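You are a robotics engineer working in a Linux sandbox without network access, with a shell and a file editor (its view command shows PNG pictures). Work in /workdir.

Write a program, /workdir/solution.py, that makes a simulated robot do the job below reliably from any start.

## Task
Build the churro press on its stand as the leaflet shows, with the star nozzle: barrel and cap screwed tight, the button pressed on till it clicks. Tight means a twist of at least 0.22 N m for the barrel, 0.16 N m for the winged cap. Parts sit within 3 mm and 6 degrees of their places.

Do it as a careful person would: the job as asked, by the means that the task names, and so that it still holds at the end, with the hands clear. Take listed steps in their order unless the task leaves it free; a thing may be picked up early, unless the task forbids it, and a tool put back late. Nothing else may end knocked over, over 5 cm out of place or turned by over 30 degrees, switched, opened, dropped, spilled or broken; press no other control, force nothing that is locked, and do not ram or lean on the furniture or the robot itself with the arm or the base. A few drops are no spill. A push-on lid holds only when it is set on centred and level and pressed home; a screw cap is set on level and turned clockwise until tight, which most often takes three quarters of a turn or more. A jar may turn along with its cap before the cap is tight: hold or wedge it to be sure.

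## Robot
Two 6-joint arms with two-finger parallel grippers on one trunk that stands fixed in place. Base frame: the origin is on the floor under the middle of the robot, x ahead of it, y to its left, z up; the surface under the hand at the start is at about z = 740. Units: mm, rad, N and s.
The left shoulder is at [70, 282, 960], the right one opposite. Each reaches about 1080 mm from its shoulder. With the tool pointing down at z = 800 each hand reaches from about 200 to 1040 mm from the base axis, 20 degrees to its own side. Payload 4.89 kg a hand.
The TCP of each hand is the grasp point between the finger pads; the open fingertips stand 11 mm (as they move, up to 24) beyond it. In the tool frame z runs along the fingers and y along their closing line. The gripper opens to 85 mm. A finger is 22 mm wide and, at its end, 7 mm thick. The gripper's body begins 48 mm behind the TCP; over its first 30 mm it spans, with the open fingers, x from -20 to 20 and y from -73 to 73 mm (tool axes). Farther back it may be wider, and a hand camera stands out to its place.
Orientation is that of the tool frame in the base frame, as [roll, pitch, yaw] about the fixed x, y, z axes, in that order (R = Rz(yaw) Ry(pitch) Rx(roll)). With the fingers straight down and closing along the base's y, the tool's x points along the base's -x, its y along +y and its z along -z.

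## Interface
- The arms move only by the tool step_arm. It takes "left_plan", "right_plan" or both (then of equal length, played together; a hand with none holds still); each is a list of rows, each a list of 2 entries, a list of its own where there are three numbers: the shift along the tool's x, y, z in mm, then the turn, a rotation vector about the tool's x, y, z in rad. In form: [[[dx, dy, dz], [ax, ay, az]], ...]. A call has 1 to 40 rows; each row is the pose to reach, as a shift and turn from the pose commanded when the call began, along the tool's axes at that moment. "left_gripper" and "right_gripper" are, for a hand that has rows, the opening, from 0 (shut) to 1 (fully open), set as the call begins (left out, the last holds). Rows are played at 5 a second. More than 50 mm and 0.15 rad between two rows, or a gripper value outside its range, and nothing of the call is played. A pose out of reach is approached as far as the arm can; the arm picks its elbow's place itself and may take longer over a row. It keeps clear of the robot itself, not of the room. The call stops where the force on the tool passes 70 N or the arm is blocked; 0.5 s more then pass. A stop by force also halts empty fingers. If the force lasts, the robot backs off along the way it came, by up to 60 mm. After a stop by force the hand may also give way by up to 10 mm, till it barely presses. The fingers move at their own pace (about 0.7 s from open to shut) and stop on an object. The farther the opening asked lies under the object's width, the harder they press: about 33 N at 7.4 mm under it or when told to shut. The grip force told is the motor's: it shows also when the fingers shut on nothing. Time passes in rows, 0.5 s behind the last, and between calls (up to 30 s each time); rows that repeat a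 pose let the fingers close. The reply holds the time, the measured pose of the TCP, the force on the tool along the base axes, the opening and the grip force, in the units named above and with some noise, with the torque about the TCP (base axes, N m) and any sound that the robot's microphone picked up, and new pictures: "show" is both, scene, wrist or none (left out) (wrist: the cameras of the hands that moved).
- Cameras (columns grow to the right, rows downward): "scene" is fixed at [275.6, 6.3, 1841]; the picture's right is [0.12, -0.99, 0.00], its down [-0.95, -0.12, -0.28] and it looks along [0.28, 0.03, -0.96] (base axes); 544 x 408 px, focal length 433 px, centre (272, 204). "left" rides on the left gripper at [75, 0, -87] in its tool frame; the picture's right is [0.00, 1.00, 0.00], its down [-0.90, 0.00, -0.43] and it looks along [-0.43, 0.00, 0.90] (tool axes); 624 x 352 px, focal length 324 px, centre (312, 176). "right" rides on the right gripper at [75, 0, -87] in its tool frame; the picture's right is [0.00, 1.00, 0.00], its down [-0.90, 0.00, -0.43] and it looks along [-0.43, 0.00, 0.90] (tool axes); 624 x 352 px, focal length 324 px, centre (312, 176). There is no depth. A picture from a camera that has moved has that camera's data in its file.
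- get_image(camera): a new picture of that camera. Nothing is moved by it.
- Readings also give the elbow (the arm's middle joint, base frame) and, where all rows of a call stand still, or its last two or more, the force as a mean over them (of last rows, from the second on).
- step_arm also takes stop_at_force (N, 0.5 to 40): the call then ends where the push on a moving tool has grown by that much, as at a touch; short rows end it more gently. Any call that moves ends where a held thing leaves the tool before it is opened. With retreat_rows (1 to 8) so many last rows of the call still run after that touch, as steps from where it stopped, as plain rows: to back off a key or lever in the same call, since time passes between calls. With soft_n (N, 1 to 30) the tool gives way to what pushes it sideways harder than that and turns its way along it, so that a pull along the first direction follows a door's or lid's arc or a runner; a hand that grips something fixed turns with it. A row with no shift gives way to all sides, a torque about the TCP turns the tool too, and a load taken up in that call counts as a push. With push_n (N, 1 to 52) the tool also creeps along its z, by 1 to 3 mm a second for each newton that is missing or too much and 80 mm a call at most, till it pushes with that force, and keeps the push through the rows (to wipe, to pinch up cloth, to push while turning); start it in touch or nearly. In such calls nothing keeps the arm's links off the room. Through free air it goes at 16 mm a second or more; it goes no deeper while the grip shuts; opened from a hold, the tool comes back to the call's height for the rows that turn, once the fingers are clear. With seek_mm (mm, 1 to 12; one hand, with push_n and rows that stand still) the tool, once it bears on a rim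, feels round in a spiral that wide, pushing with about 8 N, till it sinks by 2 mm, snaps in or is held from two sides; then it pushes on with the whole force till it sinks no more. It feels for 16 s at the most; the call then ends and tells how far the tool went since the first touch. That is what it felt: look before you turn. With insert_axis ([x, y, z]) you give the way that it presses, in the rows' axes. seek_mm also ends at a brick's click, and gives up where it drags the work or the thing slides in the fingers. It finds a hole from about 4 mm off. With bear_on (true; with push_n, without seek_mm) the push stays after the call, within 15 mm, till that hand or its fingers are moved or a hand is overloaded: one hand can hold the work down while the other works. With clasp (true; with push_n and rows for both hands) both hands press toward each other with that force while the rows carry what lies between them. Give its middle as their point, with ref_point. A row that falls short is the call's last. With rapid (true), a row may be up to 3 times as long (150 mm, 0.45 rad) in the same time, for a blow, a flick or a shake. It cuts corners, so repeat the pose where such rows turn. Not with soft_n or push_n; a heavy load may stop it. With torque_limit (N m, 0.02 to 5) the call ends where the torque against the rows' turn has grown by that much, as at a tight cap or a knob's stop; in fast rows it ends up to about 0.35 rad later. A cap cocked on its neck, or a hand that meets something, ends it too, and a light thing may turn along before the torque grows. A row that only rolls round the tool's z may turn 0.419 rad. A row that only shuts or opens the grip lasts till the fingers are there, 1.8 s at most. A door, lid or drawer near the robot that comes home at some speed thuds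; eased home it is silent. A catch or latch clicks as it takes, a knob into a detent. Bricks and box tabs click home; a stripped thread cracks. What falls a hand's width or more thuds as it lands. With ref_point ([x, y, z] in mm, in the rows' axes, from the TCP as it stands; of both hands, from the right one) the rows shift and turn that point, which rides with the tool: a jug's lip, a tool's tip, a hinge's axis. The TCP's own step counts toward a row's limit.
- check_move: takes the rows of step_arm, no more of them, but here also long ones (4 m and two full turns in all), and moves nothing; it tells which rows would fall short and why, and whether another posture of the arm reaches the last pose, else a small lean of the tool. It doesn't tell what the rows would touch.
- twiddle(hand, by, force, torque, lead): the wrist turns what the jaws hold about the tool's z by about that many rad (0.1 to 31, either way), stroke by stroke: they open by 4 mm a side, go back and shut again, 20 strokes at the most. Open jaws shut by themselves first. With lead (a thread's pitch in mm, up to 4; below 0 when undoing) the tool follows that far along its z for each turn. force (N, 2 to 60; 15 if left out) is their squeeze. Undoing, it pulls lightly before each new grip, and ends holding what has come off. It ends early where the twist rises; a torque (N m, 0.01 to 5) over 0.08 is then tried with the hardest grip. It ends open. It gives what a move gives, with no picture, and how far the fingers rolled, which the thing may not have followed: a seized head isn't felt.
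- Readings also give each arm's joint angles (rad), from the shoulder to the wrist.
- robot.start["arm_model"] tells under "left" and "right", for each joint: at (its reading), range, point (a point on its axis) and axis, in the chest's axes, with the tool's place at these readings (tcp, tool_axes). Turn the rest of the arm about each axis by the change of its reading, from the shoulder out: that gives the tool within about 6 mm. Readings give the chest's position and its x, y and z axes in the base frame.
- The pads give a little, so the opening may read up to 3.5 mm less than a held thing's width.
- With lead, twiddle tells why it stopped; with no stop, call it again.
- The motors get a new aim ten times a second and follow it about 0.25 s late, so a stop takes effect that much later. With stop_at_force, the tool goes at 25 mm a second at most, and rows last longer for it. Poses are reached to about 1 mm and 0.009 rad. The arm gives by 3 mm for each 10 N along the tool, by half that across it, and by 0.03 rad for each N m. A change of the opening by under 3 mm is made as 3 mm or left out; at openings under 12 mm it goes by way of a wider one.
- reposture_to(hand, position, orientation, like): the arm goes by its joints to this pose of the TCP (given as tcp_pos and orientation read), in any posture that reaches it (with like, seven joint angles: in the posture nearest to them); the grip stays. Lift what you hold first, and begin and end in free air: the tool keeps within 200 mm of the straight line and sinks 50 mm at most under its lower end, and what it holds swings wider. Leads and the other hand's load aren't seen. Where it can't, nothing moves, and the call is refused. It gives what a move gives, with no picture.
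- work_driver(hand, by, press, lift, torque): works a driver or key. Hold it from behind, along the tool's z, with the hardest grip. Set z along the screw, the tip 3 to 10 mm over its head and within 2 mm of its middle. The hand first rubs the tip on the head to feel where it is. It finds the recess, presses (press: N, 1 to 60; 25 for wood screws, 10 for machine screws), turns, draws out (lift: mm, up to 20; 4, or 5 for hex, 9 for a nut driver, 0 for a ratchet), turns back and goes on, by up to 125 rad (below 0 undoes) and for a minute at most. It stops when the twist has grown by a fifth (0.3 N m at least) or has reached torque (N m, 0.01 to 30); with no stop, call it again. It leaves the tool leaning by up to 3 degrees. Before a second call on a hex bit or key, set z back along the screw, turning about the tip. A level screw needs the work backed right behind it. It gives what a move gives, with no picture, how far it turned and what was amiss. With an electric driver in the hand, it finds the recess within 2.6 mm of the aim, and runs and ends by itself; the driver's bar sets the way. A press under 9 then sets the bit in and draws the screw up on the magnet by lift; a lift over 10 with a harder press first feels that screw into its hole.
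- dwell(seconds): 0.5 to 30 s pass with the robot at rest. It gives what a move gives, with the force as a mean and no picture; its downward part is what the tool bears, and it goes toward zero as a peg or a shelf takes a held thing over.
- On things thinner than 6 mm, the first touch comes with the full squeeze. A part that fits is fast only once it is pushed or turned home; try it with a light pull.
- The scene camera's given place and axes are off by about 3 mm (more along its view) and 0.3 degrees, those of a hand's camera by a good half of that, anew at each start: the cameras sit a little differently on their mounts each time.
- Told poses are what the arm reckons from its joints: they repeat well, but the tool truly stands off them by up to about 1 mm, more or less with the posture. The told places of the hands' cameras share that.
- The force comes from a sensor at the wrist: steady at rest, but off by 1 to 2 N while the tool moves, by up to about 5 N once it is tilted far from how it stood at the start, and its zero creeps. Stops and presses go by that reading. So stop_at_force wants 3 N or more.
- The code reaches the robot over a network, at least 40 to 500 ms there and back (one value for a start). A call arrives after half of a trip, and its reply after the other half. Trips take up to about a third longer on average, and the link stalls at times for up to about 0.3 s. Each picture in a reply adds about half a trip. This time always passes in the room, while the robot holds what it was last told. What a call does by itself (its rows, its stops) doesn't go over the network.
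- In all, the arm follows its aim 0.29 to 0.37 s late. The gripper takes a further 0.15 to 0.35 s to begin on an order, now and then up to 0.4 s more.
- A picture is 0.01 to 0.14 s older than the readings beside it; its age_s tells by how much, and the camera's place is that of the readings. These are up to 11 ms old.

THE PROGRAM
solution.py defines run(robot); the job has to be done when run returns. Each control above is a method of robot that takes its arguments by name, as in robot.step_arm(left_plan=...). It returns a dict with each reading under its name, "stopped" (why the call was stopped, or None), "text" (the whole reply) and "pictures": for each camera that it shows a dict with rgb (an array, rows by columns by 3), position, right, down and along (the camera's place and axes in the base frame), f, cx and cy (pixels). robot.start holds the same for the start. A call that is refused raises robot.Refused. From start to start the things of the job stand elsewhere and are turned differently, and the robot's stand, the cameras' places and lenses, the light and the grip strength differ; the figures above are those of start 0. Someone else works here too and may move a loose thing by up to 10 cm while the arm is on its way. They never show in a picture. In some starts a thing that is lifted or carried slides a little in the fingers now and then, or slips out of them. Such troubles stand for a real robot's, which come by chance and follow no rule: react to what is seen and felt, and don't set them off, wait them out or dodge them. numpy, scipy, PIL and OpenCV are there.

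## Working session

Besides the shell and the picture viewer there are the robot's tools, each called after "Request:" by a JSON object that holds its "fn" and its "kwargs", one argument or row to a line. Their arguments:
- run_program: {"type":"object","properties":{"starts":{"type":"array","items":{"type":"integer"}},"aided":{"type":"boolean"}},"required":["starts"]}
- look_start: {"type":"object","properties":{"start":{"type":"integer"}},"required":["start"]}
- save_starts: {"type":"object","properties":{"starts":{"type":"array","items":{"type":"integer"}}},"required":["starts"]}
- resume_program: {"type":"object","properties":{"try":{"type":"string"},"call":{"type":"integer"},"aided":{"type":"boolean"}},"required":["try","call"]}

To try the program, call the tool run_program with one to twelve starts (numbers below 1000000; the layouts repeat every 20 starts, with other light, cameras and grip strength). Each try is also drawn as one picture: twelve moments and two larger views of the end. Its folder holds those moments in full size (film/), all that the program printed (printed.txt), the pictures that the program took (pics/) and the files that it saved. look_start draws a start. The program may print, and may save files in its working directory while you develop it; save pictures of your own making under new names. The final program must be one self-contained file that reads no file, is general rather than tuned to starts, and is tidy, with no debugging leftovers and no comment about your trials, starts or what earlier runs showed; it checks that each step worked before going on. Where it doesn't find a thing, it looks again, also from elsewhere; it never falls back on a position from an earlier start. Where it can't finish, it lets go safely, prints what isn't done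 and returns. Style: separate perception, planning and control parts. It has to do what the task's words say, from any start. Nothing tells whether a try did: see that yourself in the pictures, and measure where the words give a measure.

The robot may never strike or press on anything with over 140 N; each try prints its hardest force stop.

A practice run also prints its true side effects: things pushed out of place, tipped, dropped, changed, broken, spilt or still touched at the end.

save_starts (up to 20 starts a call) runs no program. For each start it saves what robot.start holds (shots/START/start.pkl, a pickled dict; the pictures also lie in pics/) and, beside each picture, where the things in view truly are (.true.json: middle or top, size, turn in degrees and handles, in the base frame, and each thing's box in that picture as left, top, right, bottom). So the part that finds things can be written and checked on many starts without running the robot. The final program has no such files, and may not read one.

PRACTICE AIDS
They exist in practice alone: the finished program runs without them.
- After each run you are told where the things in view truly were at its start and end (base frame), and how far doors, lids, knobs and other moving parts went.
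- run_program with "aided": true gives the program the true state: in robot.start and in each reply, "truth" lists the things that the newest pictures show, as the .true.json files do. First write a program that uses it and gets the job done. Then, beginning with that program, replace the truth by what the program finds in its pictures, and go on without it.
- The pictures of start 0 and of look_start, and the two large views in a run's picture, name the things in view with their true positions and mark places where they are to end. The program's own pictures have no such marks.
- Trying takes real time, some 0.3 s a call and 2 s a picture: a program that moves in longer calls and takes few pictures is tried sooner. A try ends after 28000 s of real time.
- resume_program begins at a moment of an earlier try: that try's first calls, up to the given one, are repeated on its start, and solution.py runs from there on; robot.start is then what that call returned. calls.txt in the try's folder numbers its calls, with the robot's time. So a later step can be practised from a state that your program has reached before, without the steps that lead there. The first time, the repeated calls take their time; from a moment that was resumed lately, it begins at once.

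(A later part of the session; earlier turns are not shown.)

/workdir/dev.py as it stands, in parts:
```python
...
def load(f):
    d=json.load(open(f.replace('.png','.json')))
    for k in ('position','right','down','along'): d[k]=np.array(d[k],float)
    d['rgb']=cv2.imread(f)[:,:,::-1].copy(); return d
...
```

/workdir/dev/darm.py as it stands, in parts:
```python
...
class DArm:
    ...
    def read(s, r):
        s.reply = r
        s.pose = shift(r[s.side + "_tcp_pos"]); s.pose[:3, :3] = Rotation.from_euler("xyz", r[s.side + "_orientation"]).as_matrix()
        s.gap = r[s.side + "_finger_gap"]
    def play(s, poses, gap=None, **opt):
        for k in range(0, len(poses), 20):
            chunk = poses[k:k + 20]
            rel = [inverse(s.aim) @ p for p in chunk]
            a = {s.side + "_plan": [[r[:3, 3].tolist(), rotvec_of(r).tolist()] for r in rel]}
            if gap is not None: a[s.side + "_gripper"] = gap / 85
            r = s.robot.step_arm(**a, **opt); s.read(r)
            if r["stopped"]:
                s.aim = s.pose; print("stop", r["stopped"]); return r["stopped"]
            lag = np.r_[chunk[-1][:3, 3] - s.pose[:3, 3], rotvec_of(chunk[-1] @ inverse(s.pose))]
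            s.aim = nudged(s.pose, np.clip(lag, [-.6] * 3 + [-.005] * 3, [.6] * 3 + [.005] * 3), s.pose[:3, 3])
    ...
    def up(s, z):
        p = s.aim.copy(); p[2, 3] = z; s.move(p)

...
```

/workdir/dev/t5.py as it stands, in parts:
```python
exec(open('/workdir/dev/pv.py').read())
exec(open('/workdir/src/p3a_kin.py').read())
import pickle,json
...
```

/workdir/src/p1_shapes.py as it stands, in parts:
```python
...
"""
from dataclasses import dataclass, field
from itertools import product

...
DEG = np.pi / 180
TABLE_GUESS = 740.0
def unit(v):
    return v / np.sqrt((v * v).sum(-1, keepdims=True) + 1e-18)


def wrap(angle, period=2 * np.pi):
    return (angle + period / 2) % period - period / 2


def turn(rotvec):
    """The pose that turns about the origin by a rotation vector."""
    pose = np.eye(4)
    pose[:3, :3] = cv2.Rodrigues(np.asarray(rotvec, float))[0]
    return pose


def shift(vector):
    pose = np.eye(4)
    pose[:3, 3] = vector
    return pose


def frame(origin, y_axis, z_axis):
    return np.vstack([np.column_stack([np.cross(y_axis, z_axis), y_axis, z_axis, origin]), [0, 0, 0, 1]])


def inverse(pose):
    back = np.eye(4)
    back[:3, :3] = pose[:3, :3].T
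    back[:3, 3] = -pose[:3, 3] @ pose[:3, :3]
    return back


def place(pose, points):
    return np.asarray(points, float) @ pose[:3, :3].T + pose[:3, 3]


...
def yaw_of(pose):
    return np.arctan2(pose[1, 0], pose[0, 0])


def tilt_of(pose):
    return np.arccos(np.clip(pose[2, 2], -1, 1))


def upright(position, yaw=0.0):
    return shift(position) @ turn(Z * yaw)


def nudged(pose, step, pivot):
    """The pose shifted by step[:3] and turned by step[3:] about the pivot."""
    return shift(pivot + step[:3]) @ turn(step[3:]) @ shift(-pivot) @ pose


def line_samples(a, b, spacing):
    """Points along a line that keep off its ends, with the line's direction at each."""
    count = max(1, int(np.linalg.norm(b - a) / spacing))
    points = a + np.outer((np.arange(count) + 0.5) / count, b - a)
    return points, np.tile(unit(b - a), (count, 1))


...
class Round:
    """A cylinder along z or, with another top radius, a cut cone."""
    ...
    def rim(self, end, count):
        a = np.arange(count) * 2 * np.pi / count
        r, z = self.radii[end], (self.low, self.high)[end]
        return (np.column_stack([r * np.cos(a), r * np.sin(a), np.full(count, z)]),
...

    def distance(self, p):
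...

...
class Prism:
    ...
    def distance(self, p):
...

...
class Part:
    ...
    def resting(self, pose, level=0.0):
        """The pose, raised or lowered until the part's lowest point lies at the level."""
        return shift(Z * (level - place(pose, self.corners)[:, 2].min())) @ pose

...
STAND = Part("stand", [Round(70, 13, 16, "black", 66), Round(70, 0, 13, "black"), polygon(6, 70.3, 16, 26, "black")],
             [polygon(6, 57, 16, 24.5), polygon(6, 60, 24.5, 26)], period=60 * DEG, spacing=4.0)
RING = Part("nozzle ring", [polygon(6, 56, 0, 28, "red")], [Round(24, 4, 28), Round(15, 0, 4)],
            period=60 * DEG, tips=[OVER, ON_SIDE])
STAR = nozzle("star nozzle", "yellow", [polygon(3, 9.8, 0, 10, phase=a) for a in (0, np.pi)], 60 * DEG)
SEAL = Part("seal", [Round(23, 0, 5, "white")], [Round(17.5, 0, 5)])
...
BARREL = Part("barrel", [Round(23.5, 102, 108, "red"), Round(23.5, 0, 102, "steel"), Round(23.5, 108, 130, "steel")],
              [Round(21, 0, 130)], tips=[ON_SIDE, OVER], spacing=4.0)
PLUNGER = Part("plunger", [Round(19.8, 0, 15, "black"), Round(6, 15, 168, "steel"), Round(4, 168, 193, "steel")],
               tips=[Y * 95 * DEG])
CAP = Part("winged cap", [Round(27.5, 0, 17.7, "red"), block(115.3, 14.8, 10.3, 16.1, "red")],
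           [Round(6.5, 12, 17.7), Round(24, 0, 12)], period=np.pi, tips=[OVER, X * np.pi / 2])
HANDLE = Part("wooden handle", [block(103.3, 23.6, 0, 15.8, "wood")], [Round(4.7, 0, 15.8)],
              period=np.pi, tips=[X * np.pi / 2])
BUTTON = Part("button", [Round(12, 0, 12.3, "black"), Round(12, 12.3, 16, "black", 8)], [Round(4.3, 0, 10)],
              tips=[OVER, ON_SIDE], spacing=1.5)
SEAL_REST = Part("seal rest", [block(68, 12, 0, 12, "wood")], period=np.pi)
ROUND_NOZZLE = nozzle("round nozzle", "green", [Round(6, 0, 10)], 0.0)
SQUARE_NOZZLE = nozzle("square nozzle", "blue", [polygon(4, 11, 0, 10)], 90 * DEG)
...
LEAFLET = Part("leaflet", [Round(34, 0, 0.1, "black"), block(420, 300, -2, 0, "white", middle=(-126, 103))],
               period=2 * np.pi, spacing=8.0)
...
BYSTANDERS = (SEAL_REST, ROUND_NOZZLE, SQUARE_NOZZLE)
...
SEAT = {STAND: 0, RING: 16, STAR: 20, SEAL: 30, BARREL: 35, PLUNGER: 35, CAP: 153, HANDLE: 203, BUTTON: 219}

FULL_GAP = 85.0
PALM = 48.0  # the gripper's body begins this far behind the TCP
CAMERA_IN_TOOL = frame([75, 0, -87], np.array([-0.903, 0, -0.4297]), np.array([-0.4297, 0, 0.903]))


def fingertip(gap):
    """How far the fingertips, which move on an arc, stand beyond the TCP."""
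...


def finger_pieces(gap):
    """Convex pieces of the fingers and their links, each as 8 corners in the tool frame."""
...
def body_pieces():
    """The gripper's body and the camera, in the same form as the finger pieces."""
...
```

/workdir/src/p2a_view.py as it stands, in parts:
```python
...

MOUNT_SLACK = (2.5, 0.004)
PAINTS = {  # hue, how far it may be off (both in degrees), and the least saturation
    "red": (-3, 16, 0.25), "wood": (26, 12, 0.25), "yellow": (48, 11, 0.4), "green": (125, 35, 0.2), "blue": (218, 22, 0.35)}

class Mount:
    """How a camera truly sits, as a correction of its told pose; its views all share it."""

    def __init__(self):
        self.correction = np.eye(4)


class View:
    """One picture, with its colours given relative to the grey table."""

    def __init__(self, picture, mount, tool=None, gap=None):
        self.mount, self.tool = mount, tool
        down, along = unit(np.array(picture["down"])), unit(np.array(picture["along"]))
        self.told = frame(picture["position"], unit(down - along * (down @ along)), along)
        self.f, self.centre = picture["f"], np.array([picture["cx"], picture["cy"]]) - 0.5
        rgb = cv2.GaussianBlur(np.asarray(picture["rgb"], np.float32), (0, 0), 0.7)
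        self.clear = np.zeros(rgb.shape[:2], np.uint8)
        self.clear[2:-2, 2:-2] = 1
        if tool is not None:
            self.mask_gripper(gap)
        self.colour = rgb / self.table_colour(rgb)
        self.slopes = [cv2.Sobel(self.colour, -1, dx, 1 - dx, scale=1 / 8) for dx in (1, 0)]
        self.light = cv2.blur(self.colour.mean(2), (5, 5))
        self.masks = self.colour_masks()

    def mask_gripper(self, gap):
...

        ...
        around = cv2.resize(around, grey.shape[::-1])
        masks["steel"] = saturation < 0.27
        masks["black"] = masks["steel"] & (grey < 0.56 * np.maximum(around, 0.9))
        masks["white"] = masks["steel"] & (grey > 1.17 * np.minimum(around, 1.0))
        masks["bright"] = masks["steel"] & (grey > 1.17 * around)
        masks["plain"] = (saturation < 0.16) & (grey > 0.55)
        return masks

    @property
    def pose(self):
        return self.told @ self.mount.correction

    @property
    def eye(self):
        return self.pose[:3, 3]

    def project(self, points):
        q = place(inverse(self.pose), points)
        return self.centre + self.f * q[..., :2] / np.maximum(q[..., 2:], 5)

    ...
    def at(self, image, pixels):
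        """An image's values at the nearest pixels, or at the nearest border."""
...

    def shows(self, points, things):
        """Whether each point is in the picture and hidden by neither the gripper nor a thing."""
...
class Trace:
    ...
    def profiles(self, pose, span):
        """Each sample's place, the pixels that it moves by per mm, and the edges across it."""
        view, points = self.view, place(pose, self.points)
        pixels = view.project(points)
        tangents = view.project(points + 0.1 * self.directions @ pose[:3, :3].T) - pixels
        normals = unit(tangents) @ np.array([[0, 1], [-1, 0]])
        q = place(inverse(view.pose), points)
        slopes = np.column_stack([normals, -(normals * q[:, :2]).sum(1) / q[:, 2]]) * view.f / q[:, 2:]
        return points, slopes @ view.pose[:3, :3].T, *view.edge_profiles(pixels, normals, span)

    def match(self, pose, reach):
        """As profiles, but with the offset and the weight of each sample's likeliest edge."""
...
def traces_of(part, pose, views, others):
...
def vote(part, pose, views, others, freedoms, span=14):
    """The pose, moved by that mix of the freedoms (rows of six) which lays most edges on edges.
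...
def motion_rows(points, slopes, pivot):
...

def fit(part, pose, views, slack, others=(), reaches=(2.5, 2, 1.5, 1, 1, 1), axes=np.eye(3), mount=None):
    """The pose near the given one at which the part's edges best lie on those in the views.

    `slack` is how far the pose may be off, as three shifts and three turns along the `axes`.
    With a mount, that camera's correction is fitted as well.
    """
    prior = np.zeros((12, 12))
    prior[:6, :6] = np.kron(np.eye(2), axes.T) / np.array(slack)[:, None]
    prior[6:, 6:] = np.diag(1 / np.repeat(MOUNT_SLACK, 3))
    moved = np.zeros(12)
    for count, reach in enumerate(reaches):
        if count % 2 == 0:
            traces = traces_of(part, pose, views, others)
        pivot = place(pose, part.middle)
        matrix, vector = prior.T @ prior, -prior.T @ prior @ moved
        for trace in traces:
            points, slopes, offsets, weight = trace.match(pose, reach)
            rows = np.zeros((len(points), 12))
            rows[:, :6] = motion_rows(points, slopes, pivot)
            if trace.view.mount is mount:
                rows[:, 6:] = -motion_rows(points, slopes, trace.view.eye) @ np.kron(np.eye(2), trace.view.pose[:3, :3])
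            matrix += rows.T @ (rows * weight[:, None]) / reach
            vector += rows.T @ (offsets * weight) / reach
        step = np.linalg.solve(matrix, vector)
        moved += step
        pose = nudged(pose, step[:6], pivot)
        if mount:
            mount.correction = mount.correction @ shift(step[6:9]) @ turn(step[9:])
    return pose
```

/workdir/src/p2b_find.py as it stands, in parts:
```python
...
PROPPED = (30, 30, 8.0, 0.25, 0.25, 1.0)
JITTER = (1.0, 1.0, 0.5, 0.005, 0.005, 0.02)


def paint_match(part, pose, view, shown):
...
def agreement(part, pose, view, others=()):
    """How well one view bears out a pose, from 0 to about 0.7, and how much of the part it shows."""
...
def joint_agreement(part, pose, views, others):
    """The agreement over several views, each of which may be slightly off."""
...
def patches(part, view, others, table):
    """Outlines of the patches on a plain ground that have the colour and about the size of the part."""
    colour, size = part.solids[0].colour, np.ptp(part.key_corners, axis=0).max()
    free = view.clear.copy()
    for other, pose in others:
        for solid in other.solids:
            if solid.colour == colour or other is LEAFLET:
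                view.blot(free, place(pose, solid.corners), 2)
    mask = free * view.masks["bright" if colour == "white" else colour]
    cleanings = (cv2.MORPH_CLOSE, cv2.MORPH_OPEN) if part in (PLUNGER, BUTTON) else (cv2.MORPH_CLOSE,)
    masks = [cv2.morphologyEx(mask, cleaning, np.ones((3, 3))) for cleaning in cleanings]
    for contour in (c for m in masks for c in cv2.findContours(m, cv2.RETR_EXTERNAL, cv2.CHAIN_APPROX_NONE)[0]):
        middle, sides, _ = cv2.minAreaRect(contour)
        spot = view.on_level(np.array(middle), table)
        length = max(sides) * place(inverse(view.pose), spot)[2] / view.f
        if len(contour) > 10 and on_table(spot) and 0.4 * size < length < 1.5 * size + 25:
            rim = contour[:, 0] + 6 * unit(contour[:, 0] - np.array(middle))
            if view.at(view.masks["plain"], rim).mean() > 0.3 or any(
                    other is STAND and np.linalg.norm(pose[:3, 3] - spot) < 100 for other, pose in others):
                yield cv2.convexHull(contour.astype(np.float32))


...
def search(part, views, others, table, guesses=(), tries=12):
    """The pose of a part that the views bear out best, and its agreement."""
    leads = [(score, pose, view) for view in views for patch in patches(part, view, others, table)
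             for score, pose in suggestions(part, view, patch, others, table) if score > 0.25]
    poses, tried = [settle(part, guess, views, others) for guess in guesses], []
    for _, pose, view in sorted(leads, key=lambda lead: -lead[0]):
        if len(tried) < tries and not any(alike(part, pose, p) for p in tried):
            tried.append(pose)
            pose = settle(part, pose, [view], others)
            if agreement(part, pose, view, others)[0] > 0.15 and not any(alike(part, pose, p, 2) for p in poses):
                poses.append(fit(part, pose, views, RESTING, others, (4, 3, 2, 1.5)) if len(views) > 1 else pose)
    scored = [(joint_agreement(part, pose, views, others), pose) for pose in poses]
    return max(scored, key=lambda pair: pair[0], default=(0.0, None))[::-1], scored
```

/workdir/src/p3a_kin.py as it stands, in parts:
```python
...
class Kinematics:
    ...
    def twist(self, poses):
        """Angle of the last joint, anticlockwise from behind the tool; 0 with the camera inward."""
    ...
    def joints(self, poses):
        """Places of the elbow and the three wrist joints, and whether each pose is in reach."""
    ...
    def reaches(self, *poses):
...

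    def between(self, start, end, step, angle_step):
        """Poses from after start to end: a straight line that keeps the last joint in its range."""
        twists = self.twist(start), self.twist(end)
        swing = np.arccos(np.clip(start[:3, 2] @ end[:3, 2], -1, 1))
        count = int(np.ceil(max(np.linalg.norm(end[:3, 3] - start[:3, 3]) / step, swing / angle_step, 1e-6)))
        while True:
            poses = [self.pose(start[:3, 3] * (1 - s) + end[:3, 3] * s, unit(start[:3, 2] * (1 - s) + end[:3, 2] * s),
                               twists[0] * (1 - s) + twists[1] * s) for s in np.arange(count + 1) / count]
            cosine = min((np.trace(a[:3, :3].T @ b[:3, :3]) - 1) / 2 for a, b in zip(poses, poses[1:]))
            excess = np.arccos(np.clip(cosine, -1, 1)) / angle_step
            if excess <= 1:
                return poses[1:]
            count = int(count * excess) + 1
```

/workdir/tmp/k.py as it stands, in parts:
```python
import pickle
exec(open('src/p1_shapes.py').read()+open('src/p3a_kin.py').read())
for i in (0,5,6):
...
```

```bash
cd /workdir && cp -r src tmp/src_old && python3 - <<'EOF'
s=open('src/p1_shapes.py').read()
s=s.replace('''def nudged(pose, step, pivot):''','''def raised(pose, height):
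    return shift(Z * height) @ pose


def nudged(pose, step, pivot):''')
s=s.replace('''CAMERA_IN_TOOL = frame([75, 0, -87], np.array([-0.903, 0, -0.4297]), np.array([-0.4297, 0, 0.903]))
''','')
s=s.replace('''        return shift(Z * (level - place(pose, self.corners)[:, 2].min())) @ pose''','''        return raised(pose, level - place(pose, self.corners)[:, 2].min())''')
s+='''

class FingerEdges:
    """The sharp, straight edges of the open fingers, which their camera always sees."""
    middle, radius = np.zeros(3), 0.0
    LINES = [((11, 49.42, -25.2), (11, 49.42, 6.9)), ((11, 44.29, -25.2), (11, 44.29, 6.9)),
             ((11, 44.8, -26.19), (11, 48.9, -26.19)), ((11, 44.8, 7.86), (11, 48.9, 7.86)),
             ((-11, 42.81, -14.2), (-11, 42.81, 3.9))]

    def edges_from(self, eye):
        lines = [np.array(line) * [1, side, 1] for line in self.LINES for side in (-1, 1)]
        samples = [line_samples(a, b, np.linalg.norm(b - a) / 16.5) for a, b in lines]
        return tuple(np.vstack(column) for column in zip(*samples))
'''
open('src/p1_shapes.py','w').write(s)

s=open('src/p2a_view.py').read()
s=s.replace("MOUNT_SLACK = (2.5, 0.004)\n","")
a=s.index("class Mount:"); b=s.index("class View:")
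s=s[:a]+s[b:]
a=s.index("    def __init__(self, picture, mount, tool=None, gap=None):"); b=s.index("        self.f, self.centre")
s=s[:a]+'''    def __init__(self, picture, mount, tool=np.eye(4), gap=None):
        self.tool, self.pose = tool, tool @ mount
        self.eye, self.back = self.pose[:3, 3], inverse(self.pose)
'''+s[b:]
s=s.replace("        if tool is not None:\n            self.mask_gripper(gap)","        if gap is not None:\n            self.mask_gripper(gap)")
a=s.index("    @property\n    def pose(self):"); b=s.index("    def project(self, points):")
s=s[:a]+s[b:]
s=s.replace("place(inverse(self.pose), points)","place(self.back, points)").replace("place(inverse(view.pose), points)","place(view.back, points)")
s=s[:s.index("def fit(part")]+'''def fit(part, pose, views, slack, others=(), reaches=(2.5, 2, 1.5, 1, 1, 1), axes=np.eye(3)):
    """The pose near the given one at which the part's edges best lie on those in the views.

    `slack` is how far the pose may be off, as three shifts and three turns along the `axes`.
    `reaches` are the distances, in pixels, over which edges are matched round by round.
    """
    prior = np.kron(np.eye(2), axes.T) / np.array(slack)[:, None]
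    moved, traces = np.zeros(6), []
    for count, reach in enumerate(reaches):
        if count % 2 == 0:
            traces = traces_of(part, pose, views, others)
        pivot = place(pose, part.middle)
        matrix, vector = prior.T @ prior, -prior.T @ prior @ moved
        for trace in traces:
            points, slopes, offsets, weight = trace.match(pose, reach)
            rows = motion_rows(points, slopes, pivot)
            matrix += rows.T @ (rows * weight[:, None]) / reach
            vector += rows.T @ (offsets * weight) / reach
        step = np.linalg.solve(matrix, vector)
        moved += step
        pose = nudged(pose, step[:6], pivot)
    return pose


def told_mount(picture, tool):
    """The camera's pose in the tool frame, as the robot tells it."""
    down, along = unit(np.array(picture["down"])), unit(np.array(picture["along"]))
    return inverse(tool) @ frame(picture["position"], unit(down - along * (down @ along)), along)


def true_mount(pictures, mount):
    """The camera's pose in the tool frame as the open fingers show it, and how well they match."""
    fingers, pose, views = FingerEdges(), np.eye(4), [View(picture, mount) for picture in pictures]
    for _ in range(2):
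        pose = vote(fingers, pose, views, (), np.diag([4, 4, 8, 0, 0, 0])[:3], span=24)
    pose = fit(fingers, pose, views, (3, 3, 3, 0.003, 0.003, 0.003), reaches=(3, 2, 2, 1.5, 1, 1, 1, 1))
    return inverse(pose) @ mount, np.mean([t.match(pose, 1)[3].mean() for t in traces_of(fingers, pose, views, ())] or [0])
'''
open('src/p2a_view.py','w').write(s)

s=open('src/p2b_find.py').read()
s=s.replace("place(inverse(view.pose), spot)","place(view.back, spot)")
s=s.replace('''    scored = [(joint_agreement(part, pose, views, others), pose) for pose in poses]
    return max(scored, key=lambda pair: pair[0], default=(0.0, None))[::-1], scored
''','''    scored = [(pose, joint_agreement(part, pose, views, others)) for pose in poses]
    return max(scored, key=lambda pair: pair[1] + UPRIGHT_BONUS * pair[0][2, 2], default=(None, 0.0))
''')
s=s.replace("JITTER = (1.0, 1.0, 0.5, 0.005, 0.005, 0.02)\n","JITTER = (1.0, 1.0, 0.5, 0.005, 0.005, 0.02)\nUPRIGHT_BONUS = 0.015\n")
open('src/p2b_find.py','w').write(s)
EOF
cat > src/p2c_scene.py <<'EOF'


def like(part, pose, earlier):
    """Of the poses that look the same as the given one, that which is nearest to an earlier one."""
    if pose[:3, 2] @ earlier[:3, 2] < 0.95:
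        return pose
    spin = yaw_of(inverse(pose) @ earlier)
    return pose @ turn(Z * (spin - (wrap(spin, part.period) if part.period else 0)))


class Scene:
    """Where each thing was last seen, and which parts the press has so far."""
    SEARCH_ORDER = (LEAFLET, STAND, STAR, ROUND_NOZZLE, SQUARE_NOZZLE, CAP, RING, HANDLE, BARREL, PLUNGER, BUTTON, SEAL)
    SEEN = 0.2  # the least agreement that counts as a sighting

    def __init__(self):
        self.table = TABLE_GUESS
        self.poses, self.built = {}, [STAND]

    def things(self, *but):
        return [(part, pose) for part, pose in self.poses.items() if part not in but]

    def missing(self):
        return [part for part in self.SEARCH_ORDER if part not in self.poses]

    def note(self, part, pose):
        """Record a pose. What is built on the stand goes along with it."""
        if part in self.poses:
            pose = like(part, pose, self.poses[part])
            for rider in self.built[1:] if part is STAND else ():
                self.poses[rider] = pose @ inverse(self.poses[STAND]) @ self.poses[rider]
        self.poses[part] = pose

    def find(self, part, views):
        """Look for a part anywhere in the views."""
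        guesses = [self.poses[part]] if part in self.poses else []
        others = self.things(*self.built) if part is STAND else self.things(part)
        pose, score = search(part, views, others, self.table, guesses)
        if score > self.SEEN:
            self.note(part, pose)
        return score > self.SEEN

    def take_stock(self, views):
        """Look for everything whose place isn't known."""
        for part in self.missing():
            if self.find(part, views) and part is STAND:
                self.read_lettering(views)
        if SEAL in self.poses and SEAL_REST not in self.poses:
            spot = [*self.poses[SEAL][:2, 3], self.table]
            guesses = [upright(spot, yaw) for yaw in np.arange(12) * 15 * DEG]
            pose, score = search(SEAL_REST, views, self.things(), self.table, guesses, tries=0)
            if score > self.SEEN / 2:
                self.poses[SEAL_REST] = pose

    def read_lettering(self, views):
        """Turn the stand's frame so that its x runs along the white lettering on it."""
        strip = np.array(list(product(np.arange(-24, 25, 2), np.arange(-60, -49, 2), [16.1])))

        def brightness(pose):
            points = place(pose, strip)
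            greys = [v.at(v.light, v.project(points))[v.shows(points, self.things())] for v in views]
            return np.concatenate([*greys, [0]]).mean()

        self.poses[STAND] = max((self.poses[STAND] @ turn(Z * k * STAND.period) for k in range(6)), key=brightness)

    def seat(self, part):
        """Where a part belongs. Cap and handle lie along the lettering, as in the leaflet."""
        base, guide = self.poses[STAND], self.poses[CAP if part is HANDLE else STAND]
        return upright([*self.poses[GOES_ON[part]][:2, 3], base[2, 3] + SEAT[part]], yaw_of(guide))

    def top(self):
        """The height of the press so far."""
        return self.poses[STAND][2, 3] + max(SEAT[part] + part.height for part in self.built)

    def measure_built(self, part, view, held=()):
        """Measure closely where a part of the press is."""
        others = [*self.things(part), *held]
        freedoms = np.diag([8, 8, 0, 0, 0, 0.1 * (part.period > 0)])[[0, 1, 5]]
        pose = vote(part, self.poses[part], [view], others, freedoms)
        pose = fit(part, pose, [view], (10, 10, 0.3, 0.002, 0.002, 0.2), others)
        seen = agreement(part, pose, view, others)[0] > self.SEEN
        if seen:
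            self.note(part, pose)
        return seen

    def measure_on_press(self, part, view, heights):
        """Look for a part that was set on the press, at about one of these heights over its seat."""
        others, seat = self.things(part), self.seat(part)
        turns = [0.0] if part not in self.poses else [yaw_of(self.poses[part]) - yaw_of(seat)]
        freedoms = np.diag([4, 4, 0, 0, 0, 0.15 * (part.period > 0)])[[0, 1, 5]]
        starts = [vote(part, raised(seat, h) @ turn(Z * t), [view], others, freedoms) for h in heights for t in turns]
        poses = [fit(part, start, [view], (3, 3, 2, 0.03, 0.03, 0.3), others) for start in starts]
        pose, score = max(((p, agreement(part, p, view, others)[0]) for p in poses), key=lambda pair: pair[1])
        if score > self.SEEN:
            self.poses[part] = pose
        return score > self.SEEN

    def misfit(self, part):
        """How far a part is beside its seat and above it, and how far it leans."""
        offset = self.poses[part][:3, 3] - self.seat(part)[:3, 3]
        return np.hypot(offset[0], offset[1]), offset[2], tilt_of(self.poses[part])


def measure_in_hand(part, in_hand, view, others):
    """The pose of a held part in the tool frame, or None if it isn't about where it was."""
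    axes, pose = view.tool[:3, :3], view.tool @ in_hand
    swing = nudged(np.eye(4), np.zeros(6), np.zeros(3))
    lever = np.cross(axes[:, 1], place(pose, part.middle) - view.tool[:3, 3] - 12 * axes[:, 2])
    freedoms = [np.r_[4 * axes[:, 0], 0, 0, 0], np.r_[6 * axes[:, 2], 0, 0, 0], 0.12 * np.r_[lever, axes[:, 1]]]
    slack = (3, 1, 3, 0.01, 0.05, 0.03)
    poses = [fit(part, start, [view], slack, others, axes=axes) for start in (pose, vote(part, pose, [view], others, freedoms, 20))]
    pose, score = max(((p, agreement(part, p, view, others)[0]) for p in poses), key=lambda pair: pair[1])
    return inverse(view.tool) @ pose if score > Scene.SEEN else None
EOF
sed -i '/swing = nudged/d' src/p2c_scene.py
python3 - <<'EOF'
s=open('/workdir/src/p1_shapes.py').read()
s=s.replace('''
FULL_GAP = 85.0''','''# The part whose axis each one is centred on as it goes in.
GOES_ON = {RING: STAND, STAR: RING, SEAL: RING, BARREL: RING, PLUNGER: BARREL, CAP: BARREL, HANDLE: PLUNGER, BUTTON: PLUNGER}

FULL_GAP = 85.0''')
s=s.replace("from itertools import product","from functools import lru_cache\nfrom itertools import product").replace("dataclass, field","dataclass")
open('/workdir/src/p1_shapes.py','w').write(s)
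EOF
cat > src/p3b_plan.py <<'EOF'


class Terrain:
    """The height of whatever stands on each square millimetre, things being widened by a margin."""
    CORNER, SIZE = np.array([-100, -900]), (1800, 1500)

    def __init__(self, things, table, margin):
        self.heights = np.full(self.SIZE, table, np.float32)
        layers = [layer for part, pose in things for solid in part.solids
                  for layer in self.layers(place(pose, solid.corners), 1 if abs(pose[2, 2]) > 0.99 else 8)]
        for top, outline in sorted(layers, key=lambda layer: layer[0]):
            hull = cv2.convexHull(np.rint(outline - self.CORNER).astype(np.int32))
            cv2.fillConvexPoly(self.heights, hull, top)
            cv2.polylines(self.heights, [hull], True, top, 2 * margin)

    @staticmethod
    def layers(corners, count):
        """A convex body as level slabs, each a top height and the outline of all above its floor."""
        levels = np.linspace(corners[:, 2].min() - 1e-3, corners[:, 2].max(), count + 1)
        for floor, top in zip(levels, levels[1:]):
            above, below = corners[corners[:, 2] > floor], corners[corners[:, 2] <= floor][:, None]
            cuts = above + (below - above) * ((above[:, 2] - floor) / (above[:, 2] - below[..., 2]))[..., None]
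            yield float(top), np.vstack([above, cuts.reshape(-1, 3)])[:, :2]

    def under(self, points):
        x, y = np.moveaxis(np.rint(points[..., :2] - self.CORNER).astype(int), -1, 0)
        return self.heights[y.clip(0, self.SIZE[0] - 1), x.clip(0, self.SIZE[1] - 1)]

    def headroom(self, points):
        """For each set of points, how far it could sink before it met something."""
        return (points[..., 2] - self.under(points)).min(-1)


def piece_skin(corners, spacing=8.0):
    """Points over the surface of a piece of the hand."""
    block_ = corners[[0, 1, 3, 2, 4, 5, 7, 6]].reshape(2, 2, 2, 3)
    counts = [int(np.linalg.norm(np.diff(block_, axis=k), axis=-1).max() / spacing) + 2 for k in range(3)]
    shares = np.array(list(product(*(np.linspace(0, 1, count) for count in counts))))
    shares = shares[((shares == 0) | (shares == 1)).any(1)]
    return np.einsum("ni,nj,nk,ijkd->nd", *(np.column_stack([1 - s, s]) for s in shares.T), block_)


@lru_cache(maxsize=None)
def hand_points(gap):
    """Points over the whole hand, up to the wrist, in the tool frame."""
    shaft = [Round(45, z, z + 1).rim(0, 24)[0] for z in range(-190, -99, 15)]
    return np.vstack([*map(piece_skin, finger_pieces(gap) + body_pieces()), *shaft])


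BALL = 62 * unit(np.array([p for p in product(np.linspace(-1, 1, 5), repeat=3) if max(np.abs(p)) == 1 and p[2] <= 0]))


def arm_points(kinematics, tools, riding):
    """For each tool pose, the points that ride with the tool and the underside of wrist and forearm."""
    (elbow, first, second, third), _ = kinematics.joints(tools)
    middles = np.stack([(elbow + first) / 2, (elbow + 3 * first) / 4, first, (first + second) / 2, second, third], 1)
    return np.concatenate([riding @ tools[:, :3, :3].transpose(0, 2, 1) + tools[:, None, :3, 3],
                           (middles[:, :, None] + BALL).reshape(len(tools), -1, 3)], 1)


@dataclass(frozen=True)
class Hold:
    """A way for the pads to close on a part."""
    width: float  # of the part between the pads
    height: float  # of the spot on the part's axis that comes between them
    bite: float  # how far the fingertips go beyond that spot
    lean: float = 180  # how far the hand may lean from the part's axis, in degrees
    step: float = 15  # between the directions in which they may close, in degrees
    phase: float = 0  # of the first of those directions, from the part's y
    aside: float = 0  # from the axis to the middle between the pads
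    play: float = 14  # by which the fingers are opened more than the width

    @property
    def opening(self):
        return min(self.width + self.play, FULL_GAP)

    def grasps(self):
        """All poses of the tool in the part's frame that give this hold."""
        swings = [s for s in range(-180, 180, 15) if abs(s) <= self.lean]
        tip = turn(Y * np.pi) @ shift(Z * (self.bite - fingertip(self.width)))
        return np.array([turn(Z * spin * DEG) @ shift([0, self.aside, self.height]) @ turn(Y * swing * DEG) @ tip
                         for spin in np.arange(self.phase, self.phase + 360, self.step) for swing in swings])


# The hold by which each part is set into the press, and the height over its seat at which the
# hand's way down ends: on the start of a thread or of the catch, or with the fingers on the ring.
FITTING = {
    RING: (Hold(56, 20, 7, lean=0, step=60, phase=30), 0),
    STAR: (Hold(46, 10, 5, lean=0), 19),
    SEAL: (Hold(8.8, 5, 3.5, lean=0, aside=18.3, play=7.2), 12.5),
    BARREL: (Hold(47, 105, 10, lean=0), 7.5),
    PLUNGER: (Hold(12, 152, 10, lean=45, play=24), 0),
    CAP: (Hold(55, 15, 8, lean=0, step=180), 6),
    HANDLE: (Hold(23.6, 11, 8, lean=0, step=180), 0),
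    BUTTON: (Hold(24, 12, 8, lean=0), 1.5)}
# The holds by which a part is brought nearer or turned the right way up.
HANDLING = {
    STAND: [Hold(70.3, 26, 7, lean=0, step=60, phase=30), Hold(70.3, 27, 5, lean=30, step=60, phase=30)],
    RING: [Hold(56, 16, 7, step=60, phase=30), Hold(64.7, 14, 5, step=60), Hold(56, 24, 7, step=60, phase=30)],
    STAR: [Hold(46, 9, 4), Hold(46, 10, 2)],
    SEAL: [Hold(8.8, 5, 3.5, lean=15, aside=18.3, play=7.2)],
    BARREL: [Hold(47, 85, 11), Hold(47, 45, 11), Hold(47, 105, 10)],
    PLUNGER: [Hold(12, 100, 3, play=24), Hold(12, 152, 10, play=24)],
    CAP: [Hold(55, 14, 5, step=180, phase=phase) for phase in (0, -30, 30)],
    HANDLE: [Hold(23.6, 13, 4, step=180)],
    BUTTON: [Hold(24, 12, 3), Hold(24, 4, 3)]}


@dataclass
class Transfer:
    """A plan to take a part with one arm and to bring it to a pose."""
    side: str
    hold: Hold
    grasp: np.ndarray
    goal: np.ndarray
    into_press: bool


class Planner:
    """Chooses arms, grasps, free spots and paths from what the scene holds."""
    CRUISE = 290.0  # height of an empty hand's TCP over the table
    LOOK_ASIDE = shift([-45, 0, 0])  # lets the camera see past a held part
    HOVER = 22.0

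    def __init__(self, scene, kinematics):
        self.scene, self.kinematics = scene, kinematics

    def terrain(self, margin, *but):
        return Terrain(self.scene.things(*but), self.scene.table, margin)

    def station(self, side, x, y, heading=0.0):
        """A pose high over the table, the camera looking down and along the heading."""
        return upright([x, y, self.scene.table + 360], heading) @ turn(Y * np.pi)

    def lookout(self, side, point):
        """A pose at cruising height from which the camera looks at a point of the table."""
        kinematics = self.kinematics[side]
        outward = unit((point - kinematics.base) * [1, 1, 0])
        for back in range(105, 600, 20):
            spot = (point - back * outward) * [1, 1, 0] + Z * (self.scene.table + self.CRUISE)
            pose = kinematics.pose(spot, -Z, 0.0)
            if kinematics.reaches(pose):
                return pose
        return kinematics.pose(point * [1, 1, 0] + Z * (self.scene.table + self.CRUISE), -Z, np.pi / 2)

    def nearest_arm(self, point):
        return min(self.kinematics, key=lambda side: np.linalg.norm(self.kinematics[side].base - point))

    def serves(self, side, point, height):
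        kinematics = self.kinematics[side]
        return kinematics.reaches(kinematics.pose(np.array([*point[:2], self.scene.table + height]), -Z, 0.0))

    def builders(self, point):
        """The arms that can work on a press that stands at a point."""
        return [side for side in self.kinematics if self.serves(side, point, 300)]

    def route(self, side, start, goal, gap, load=None):
        """Poses from start to goal, or None. A load, a part and its pose in the hand, is kept low."""
        kinematics, scene = self.kinematics[side], self.scene
        riding, things = hand_points(round(gap)), scene.things()
        if load:
            riding = np.vstack([riding, place(load[1], np.vstack([load[0].corners, load[0].skin]))])
            things = scene.things(load[0])
        terrain = Terrain(things, scene.table, 18)
        shunned = np.array([pose[:2, 3] for part, pose in things if part in BYSTANDERS] or [[0, 0]])
        halfway = kinematics.halfway(start, goal)
        detours = [upright(np.zeros(3), k * np.pi / 4) @ shift(X * far) for far in (80, 160) for k in range(8)]
        options = []
        for via in [halfway] + [shift(detour[:3, 3]) @ halfway for detour in detours]:
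            path = np.array([start, *kinematics.between(start, via, 25, 0.14), *kinematics.between(via, goal, 25, 0.14)])
            need = path[:, 2, 3] - terrain.headroom(arm_points(kinematics, path, riding)) + (12 if load else 20)
            need[[0, -1]] = np.maximum(need[[0, -1]], (start[2, 3], goal[2, 3]))
            need = ndimage.maximum_filter1d(need, 3)
            hill = np.minimum(np.maximum.accumulate(need), np.maximum.accumulate(need[::-1])[::-1])
            for floor in [0] if load else scene.table + self.CRUISE - np.arange(0, 300, 40):
                path[:, 2, 3] = np.maximum(hill, floor)
                if kinematics.joints(path)[1].all():
                    steps = np.linalg.norm(np.diff(path[:, :3, 3], axis=0), axis=1)
                    near = np.linalg.norm(path[1:, None, :2, 3] - shunned, axis=2).min(1) < 80
                    risk = (path[1:, 2, 3] - scene.table) / 40 + 4 * near if load else 0
                    options.append((steps @ (1 + risk + 0 * steps) + (0 if load else -5 * floor), path))
                    break
            if options and not load and options[0][0] < 0 and floor == scene.table + self.CRUISE and via is halfway:
                break
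        return [*min(options, key=lambda option: option[0])[1], goal] if options else None

    def clear(self, side, terrain, part, pose, tool, hold):
        """Whether the open hand can come straight down to this tool pose round a part, and shut."""
        riding = np.vstack([hand_points(round(gap)) for gap in (hold.opening, hold.width)])
        if terrain.headroom(arm_points(self.kinematics[side], tool[None], riding))[0] < 1.0:
            return False
        way_down = place(tool, hand_points(round(hold.opening))) + np.arange(0, 200, 8)[:, None, None] * Z
        return part.distance(place(inverse(pose), way_down)).min() > 1.0

    def look_pose(self, part, pose, tool, hold):
        """The tool pose, raised until the open fingertips are clear above the part."""
        top = place(pose, part.corners)[:, 2].max()
        return raised(tool, max(top + self.HOVER - place(tool, Z * fingertip(hold.opening))[2], self.HOVER))

    def transfer(self, part, holds, goals, into_press=False, sides=None):
        """The cheapest way to take a part and bring it to one of the goals, or None."""
        pose, goals, options = self.scene.poses[part], np.array(goals), []
        hover = self.scene.top() + self.HOVER - goals[0, 2, 3] if into_press else 40.0
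        for side, hold in product(sides or self.kinematics, holds):
            kinematics, grasps = self.kinematics[side], hold.grasps()
            looks = np.array([self.look_pose(part, pose, pick, hold) for pick in pose @ grasps])
            pick_cost = self.strain(kinematics, pose @ grasps) + self.strain(kinematics, looks)
            grasps, pick_cost = grasps[np.isfinite(pick_cost)], pick_cost[np.isfinite(pick_cost)]
            picks, puts = pose @ grasps, goals[:, None] @ grasps
            overhead = raised(puts, hover)
            cost = pick_cost + self.strain(kinematics, puts) + self.strain(kinematics, overhead)
            if into_press:
                cost += 0.3 * self.strain(kinematics, self.beside(overhead))
            cost += np.linalg.norm(puts[..., :3, 3] - picks[:, :3, 3], axis=-1) / 60 + 0.2 * holds.index(hold)
            cost += 0.5 * np.abs(kinematics.twist(puts) - kinematics.twist(picks))
            cost += np.linalg.norm(pose[:3, 3] - kinematics.base) / 200
            options += [(cost[g, k], side, hold, k, grasps[k], goals[g]) for g, k in np.argwhere(np.isfinite(cost))]
        terrain, pickable = self.terrain(3, part), {}
        for _, side, hold, k, grasp, goal in sorted(options, key=lambda option: option[0])[:4000]:
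            if (side, hold, k) not in pickable:
                pickable[side, hold, k] = self.clear(side, terrain, part, pose, pose @ grasp, hold)
            if pickable[side, hold, k] and self.clear(side, terrain, part, goal, goal @ grasp, hold):
                return Transfer(side, hold, grasp, goal, into_press)
        return None

    def beside(self, tools):
        """Tool poses moved sideways so that the camera sees past a held part to what was under it."""
        moved = tools.copy()
        moved[..., :3, 3] -= 45 * unit(np.cross(tools[..., :3, 1], -Z))
        return moved

    @staticmethod
    def strain(kinematics, tools):
        """How awkward each tool pose is for an arm; infinite where it won't do."""
        reached = kinematics.joints(tools.reshape(-1, 4, 4))[1].reshape(tools.shape[:-2])
        lean = np.arccos(np.clip(-tools[..., 2, 2], -1, 1))
        fair = reached & (lean < 52 * DEG) & (np.abs(tools[..., 2, 1]) < 0.3)
        return np.where(fair, 3 * lean ** 2 + 2 * np.abs(tools[..., 2, 1]) + 0.02 * kinematics.twist(tools) ** 4, np.inf)

    def fitting(self, part):
        """A transfer of a part straight into the press."""
        (hold, entry), seat = FITTING[part], self.scene.seat(part)
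        step = part.period if part in (RING, CAP, HANDLE) else 15 * DEG
        goals = [raised(seat, entry + 2) @ turn(Z * yaw) for yaw in np.arange(0, 2 * np.pi - 0.01, step)]
        return self.transfer(part, [hold], goals, True, self.builders(seat[:3, 3]))

    def free_spots(self, part, radius, wanted):
        """Free spots of the table that pass a test, those nearest to the part first."""
        terrain, here = self.terrain(radius, part), place(self.scene.poses[part], part.middle)
        offsets = np.array(list(product(np.arange(-700, 701, 20), repeat=2)))
        spots = np.column_stack([here[:2] + offsets, np.full(len(offsets), self.scene.table)])
        spots = spots[(terrain.under(spots) < self.scene.table + 1) & (spots[:, 0] > 380) & (np.abs(spots[:, 1]) < 380)]
        return filter(wanted, spots[np.argsort(np.linalg.norm(spots - here, axis=1))])

    def relay(self, part):
        """A transfer of a part to a handy spot of the table, the right way up or nearer to it."""
        builders, tilt = self.builders(self.scene.poses[STAND][:3, 3]), tilt_of(self.scene.poses[part])
        for rest in sorted((part.resting(r) for r in part.rests if tilt_of(r) < tilt + 0.5), key=tilt_of):
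            rest = shift(-place(rest, part.middle) * [1, 1, 0]) @ rest
            radius = int(np.linalg.norm(place(rest, part.corners)[:, :2], axis=1).max()) + 40
            spots = self.free_spots(part, radius, lambda spot: any(self.serves(side, spot, 380) for side in builders))
            spins = np.arange(0, np.pi, part.period or 30 * DEG) if abs(rest[2, 2]) < 0.5 else [0]
            goals = [upright(spot + 4 * Z, yaw) @ rest @ turn(Z * spin) for spot in islice(spots, 0, 60, 6)
                     for yaw in np.arange(24) * 15 * DEG for spin in spins]
            plan = self.transfer(part, HANDLING[part], goals) if goals else None
            if plan:
                return plan
        return None

    def stand_move(self):
        """A transfer of the stand, unturned, to the nearest spot where the press can be built."""
        pose = self.scene.poses[STAND]
        spots = self.free_spots(STAND, 85, lambda spot: any(self.serves(side, spot, 325) for side in self.kinematics))
        goals = [upright(spot + 2 * Z, yaw_of(pose)) for spot in islice(spots, 40)]
        return self.transfer(STAND, HANDLING[STAND], goals) if goals else None

    def room_to_turn(self, side, tool, axis, sense, gap):
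        """How far the hand can turn about an upright axis, anticlockwise (1) or clockwise (-1)."""
        kinematics, angles = self.kinematics[side], np.arange(1, 72) * 5 * DEG
        tools = np.array([nudged(tool, np.r_[0, 0, 0, Z * sense * angle], axis) for angle in angles])
        headroom = self.terrain(10, *self.scene.built, *self.on_axis(axis)).headroom(arm_points(kinematics, tools, hand_points(round(gap))))
        fine = kinematics.joints(tools)[1] & (headroom > 10)
        return 5 * DEG * np.argmin(np.append(fine, False))

    def on_axis(self, axis):
        return [part for part, pose in self.scene.things() if np.linalg.norm(pose[:2, 3] - axis[:2]) < 10]
EOF
python3 - <<'EOF'
s=open('/workdir/src/p1_shapes.py').read()
s=s.replace("from itertools import product","from itertools import islice, product")
open('/workdir/src/p1_shapes.py','w').write(s)
s=open('/workdir/src/p3a_kin.py').read()
s=s.replace('''    def between(self, start, end, step, angle_step):
        """Poses from after start to end: a straight line that keeps the last joint in its range."""
        twists = self.twist(start), self.twist(end)
''','''    def blend(self, start, end, share):
        """A pose on the straight way from start to end that keeps the last joint in its range."""
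        mix = start * (1 - share) + end * share
        return self.pose(mix[:3, 3], unit(mix[:3, 2]), self.twist(start) * (1 - share) + self.twist(end) * share)

    def between(self, start, end, step, angle_step):
        """Poses from after start to end, no farther apart than the steps."""
''')
s=s.replace('''            poses = [self.pose(start[:3, 3] * (1 - s) + end[:3, 3] * s, unit(start[:3, 2] * (1 - s) + end[:3, 2] * s),
                               twists[0] * (1 - s) + twists[1] * s) for s in np.arange(count + 1) / count]
''','''            poses = [self.blend(start, end, share) for share in np.arange(count + 1) / count]
''')
open('/workdir/src/p3a_kin.py','w').write(s)
s=open('/workdir/src/p3b_plan.py').read()
s=s.replace("kinematics.halfway(start, goal)","kinematics.blend(start, goal, 0.5)")
open('/workdir/src/p3b_plan.py','w').write(s)
EOF
```

```text
(no output)
```

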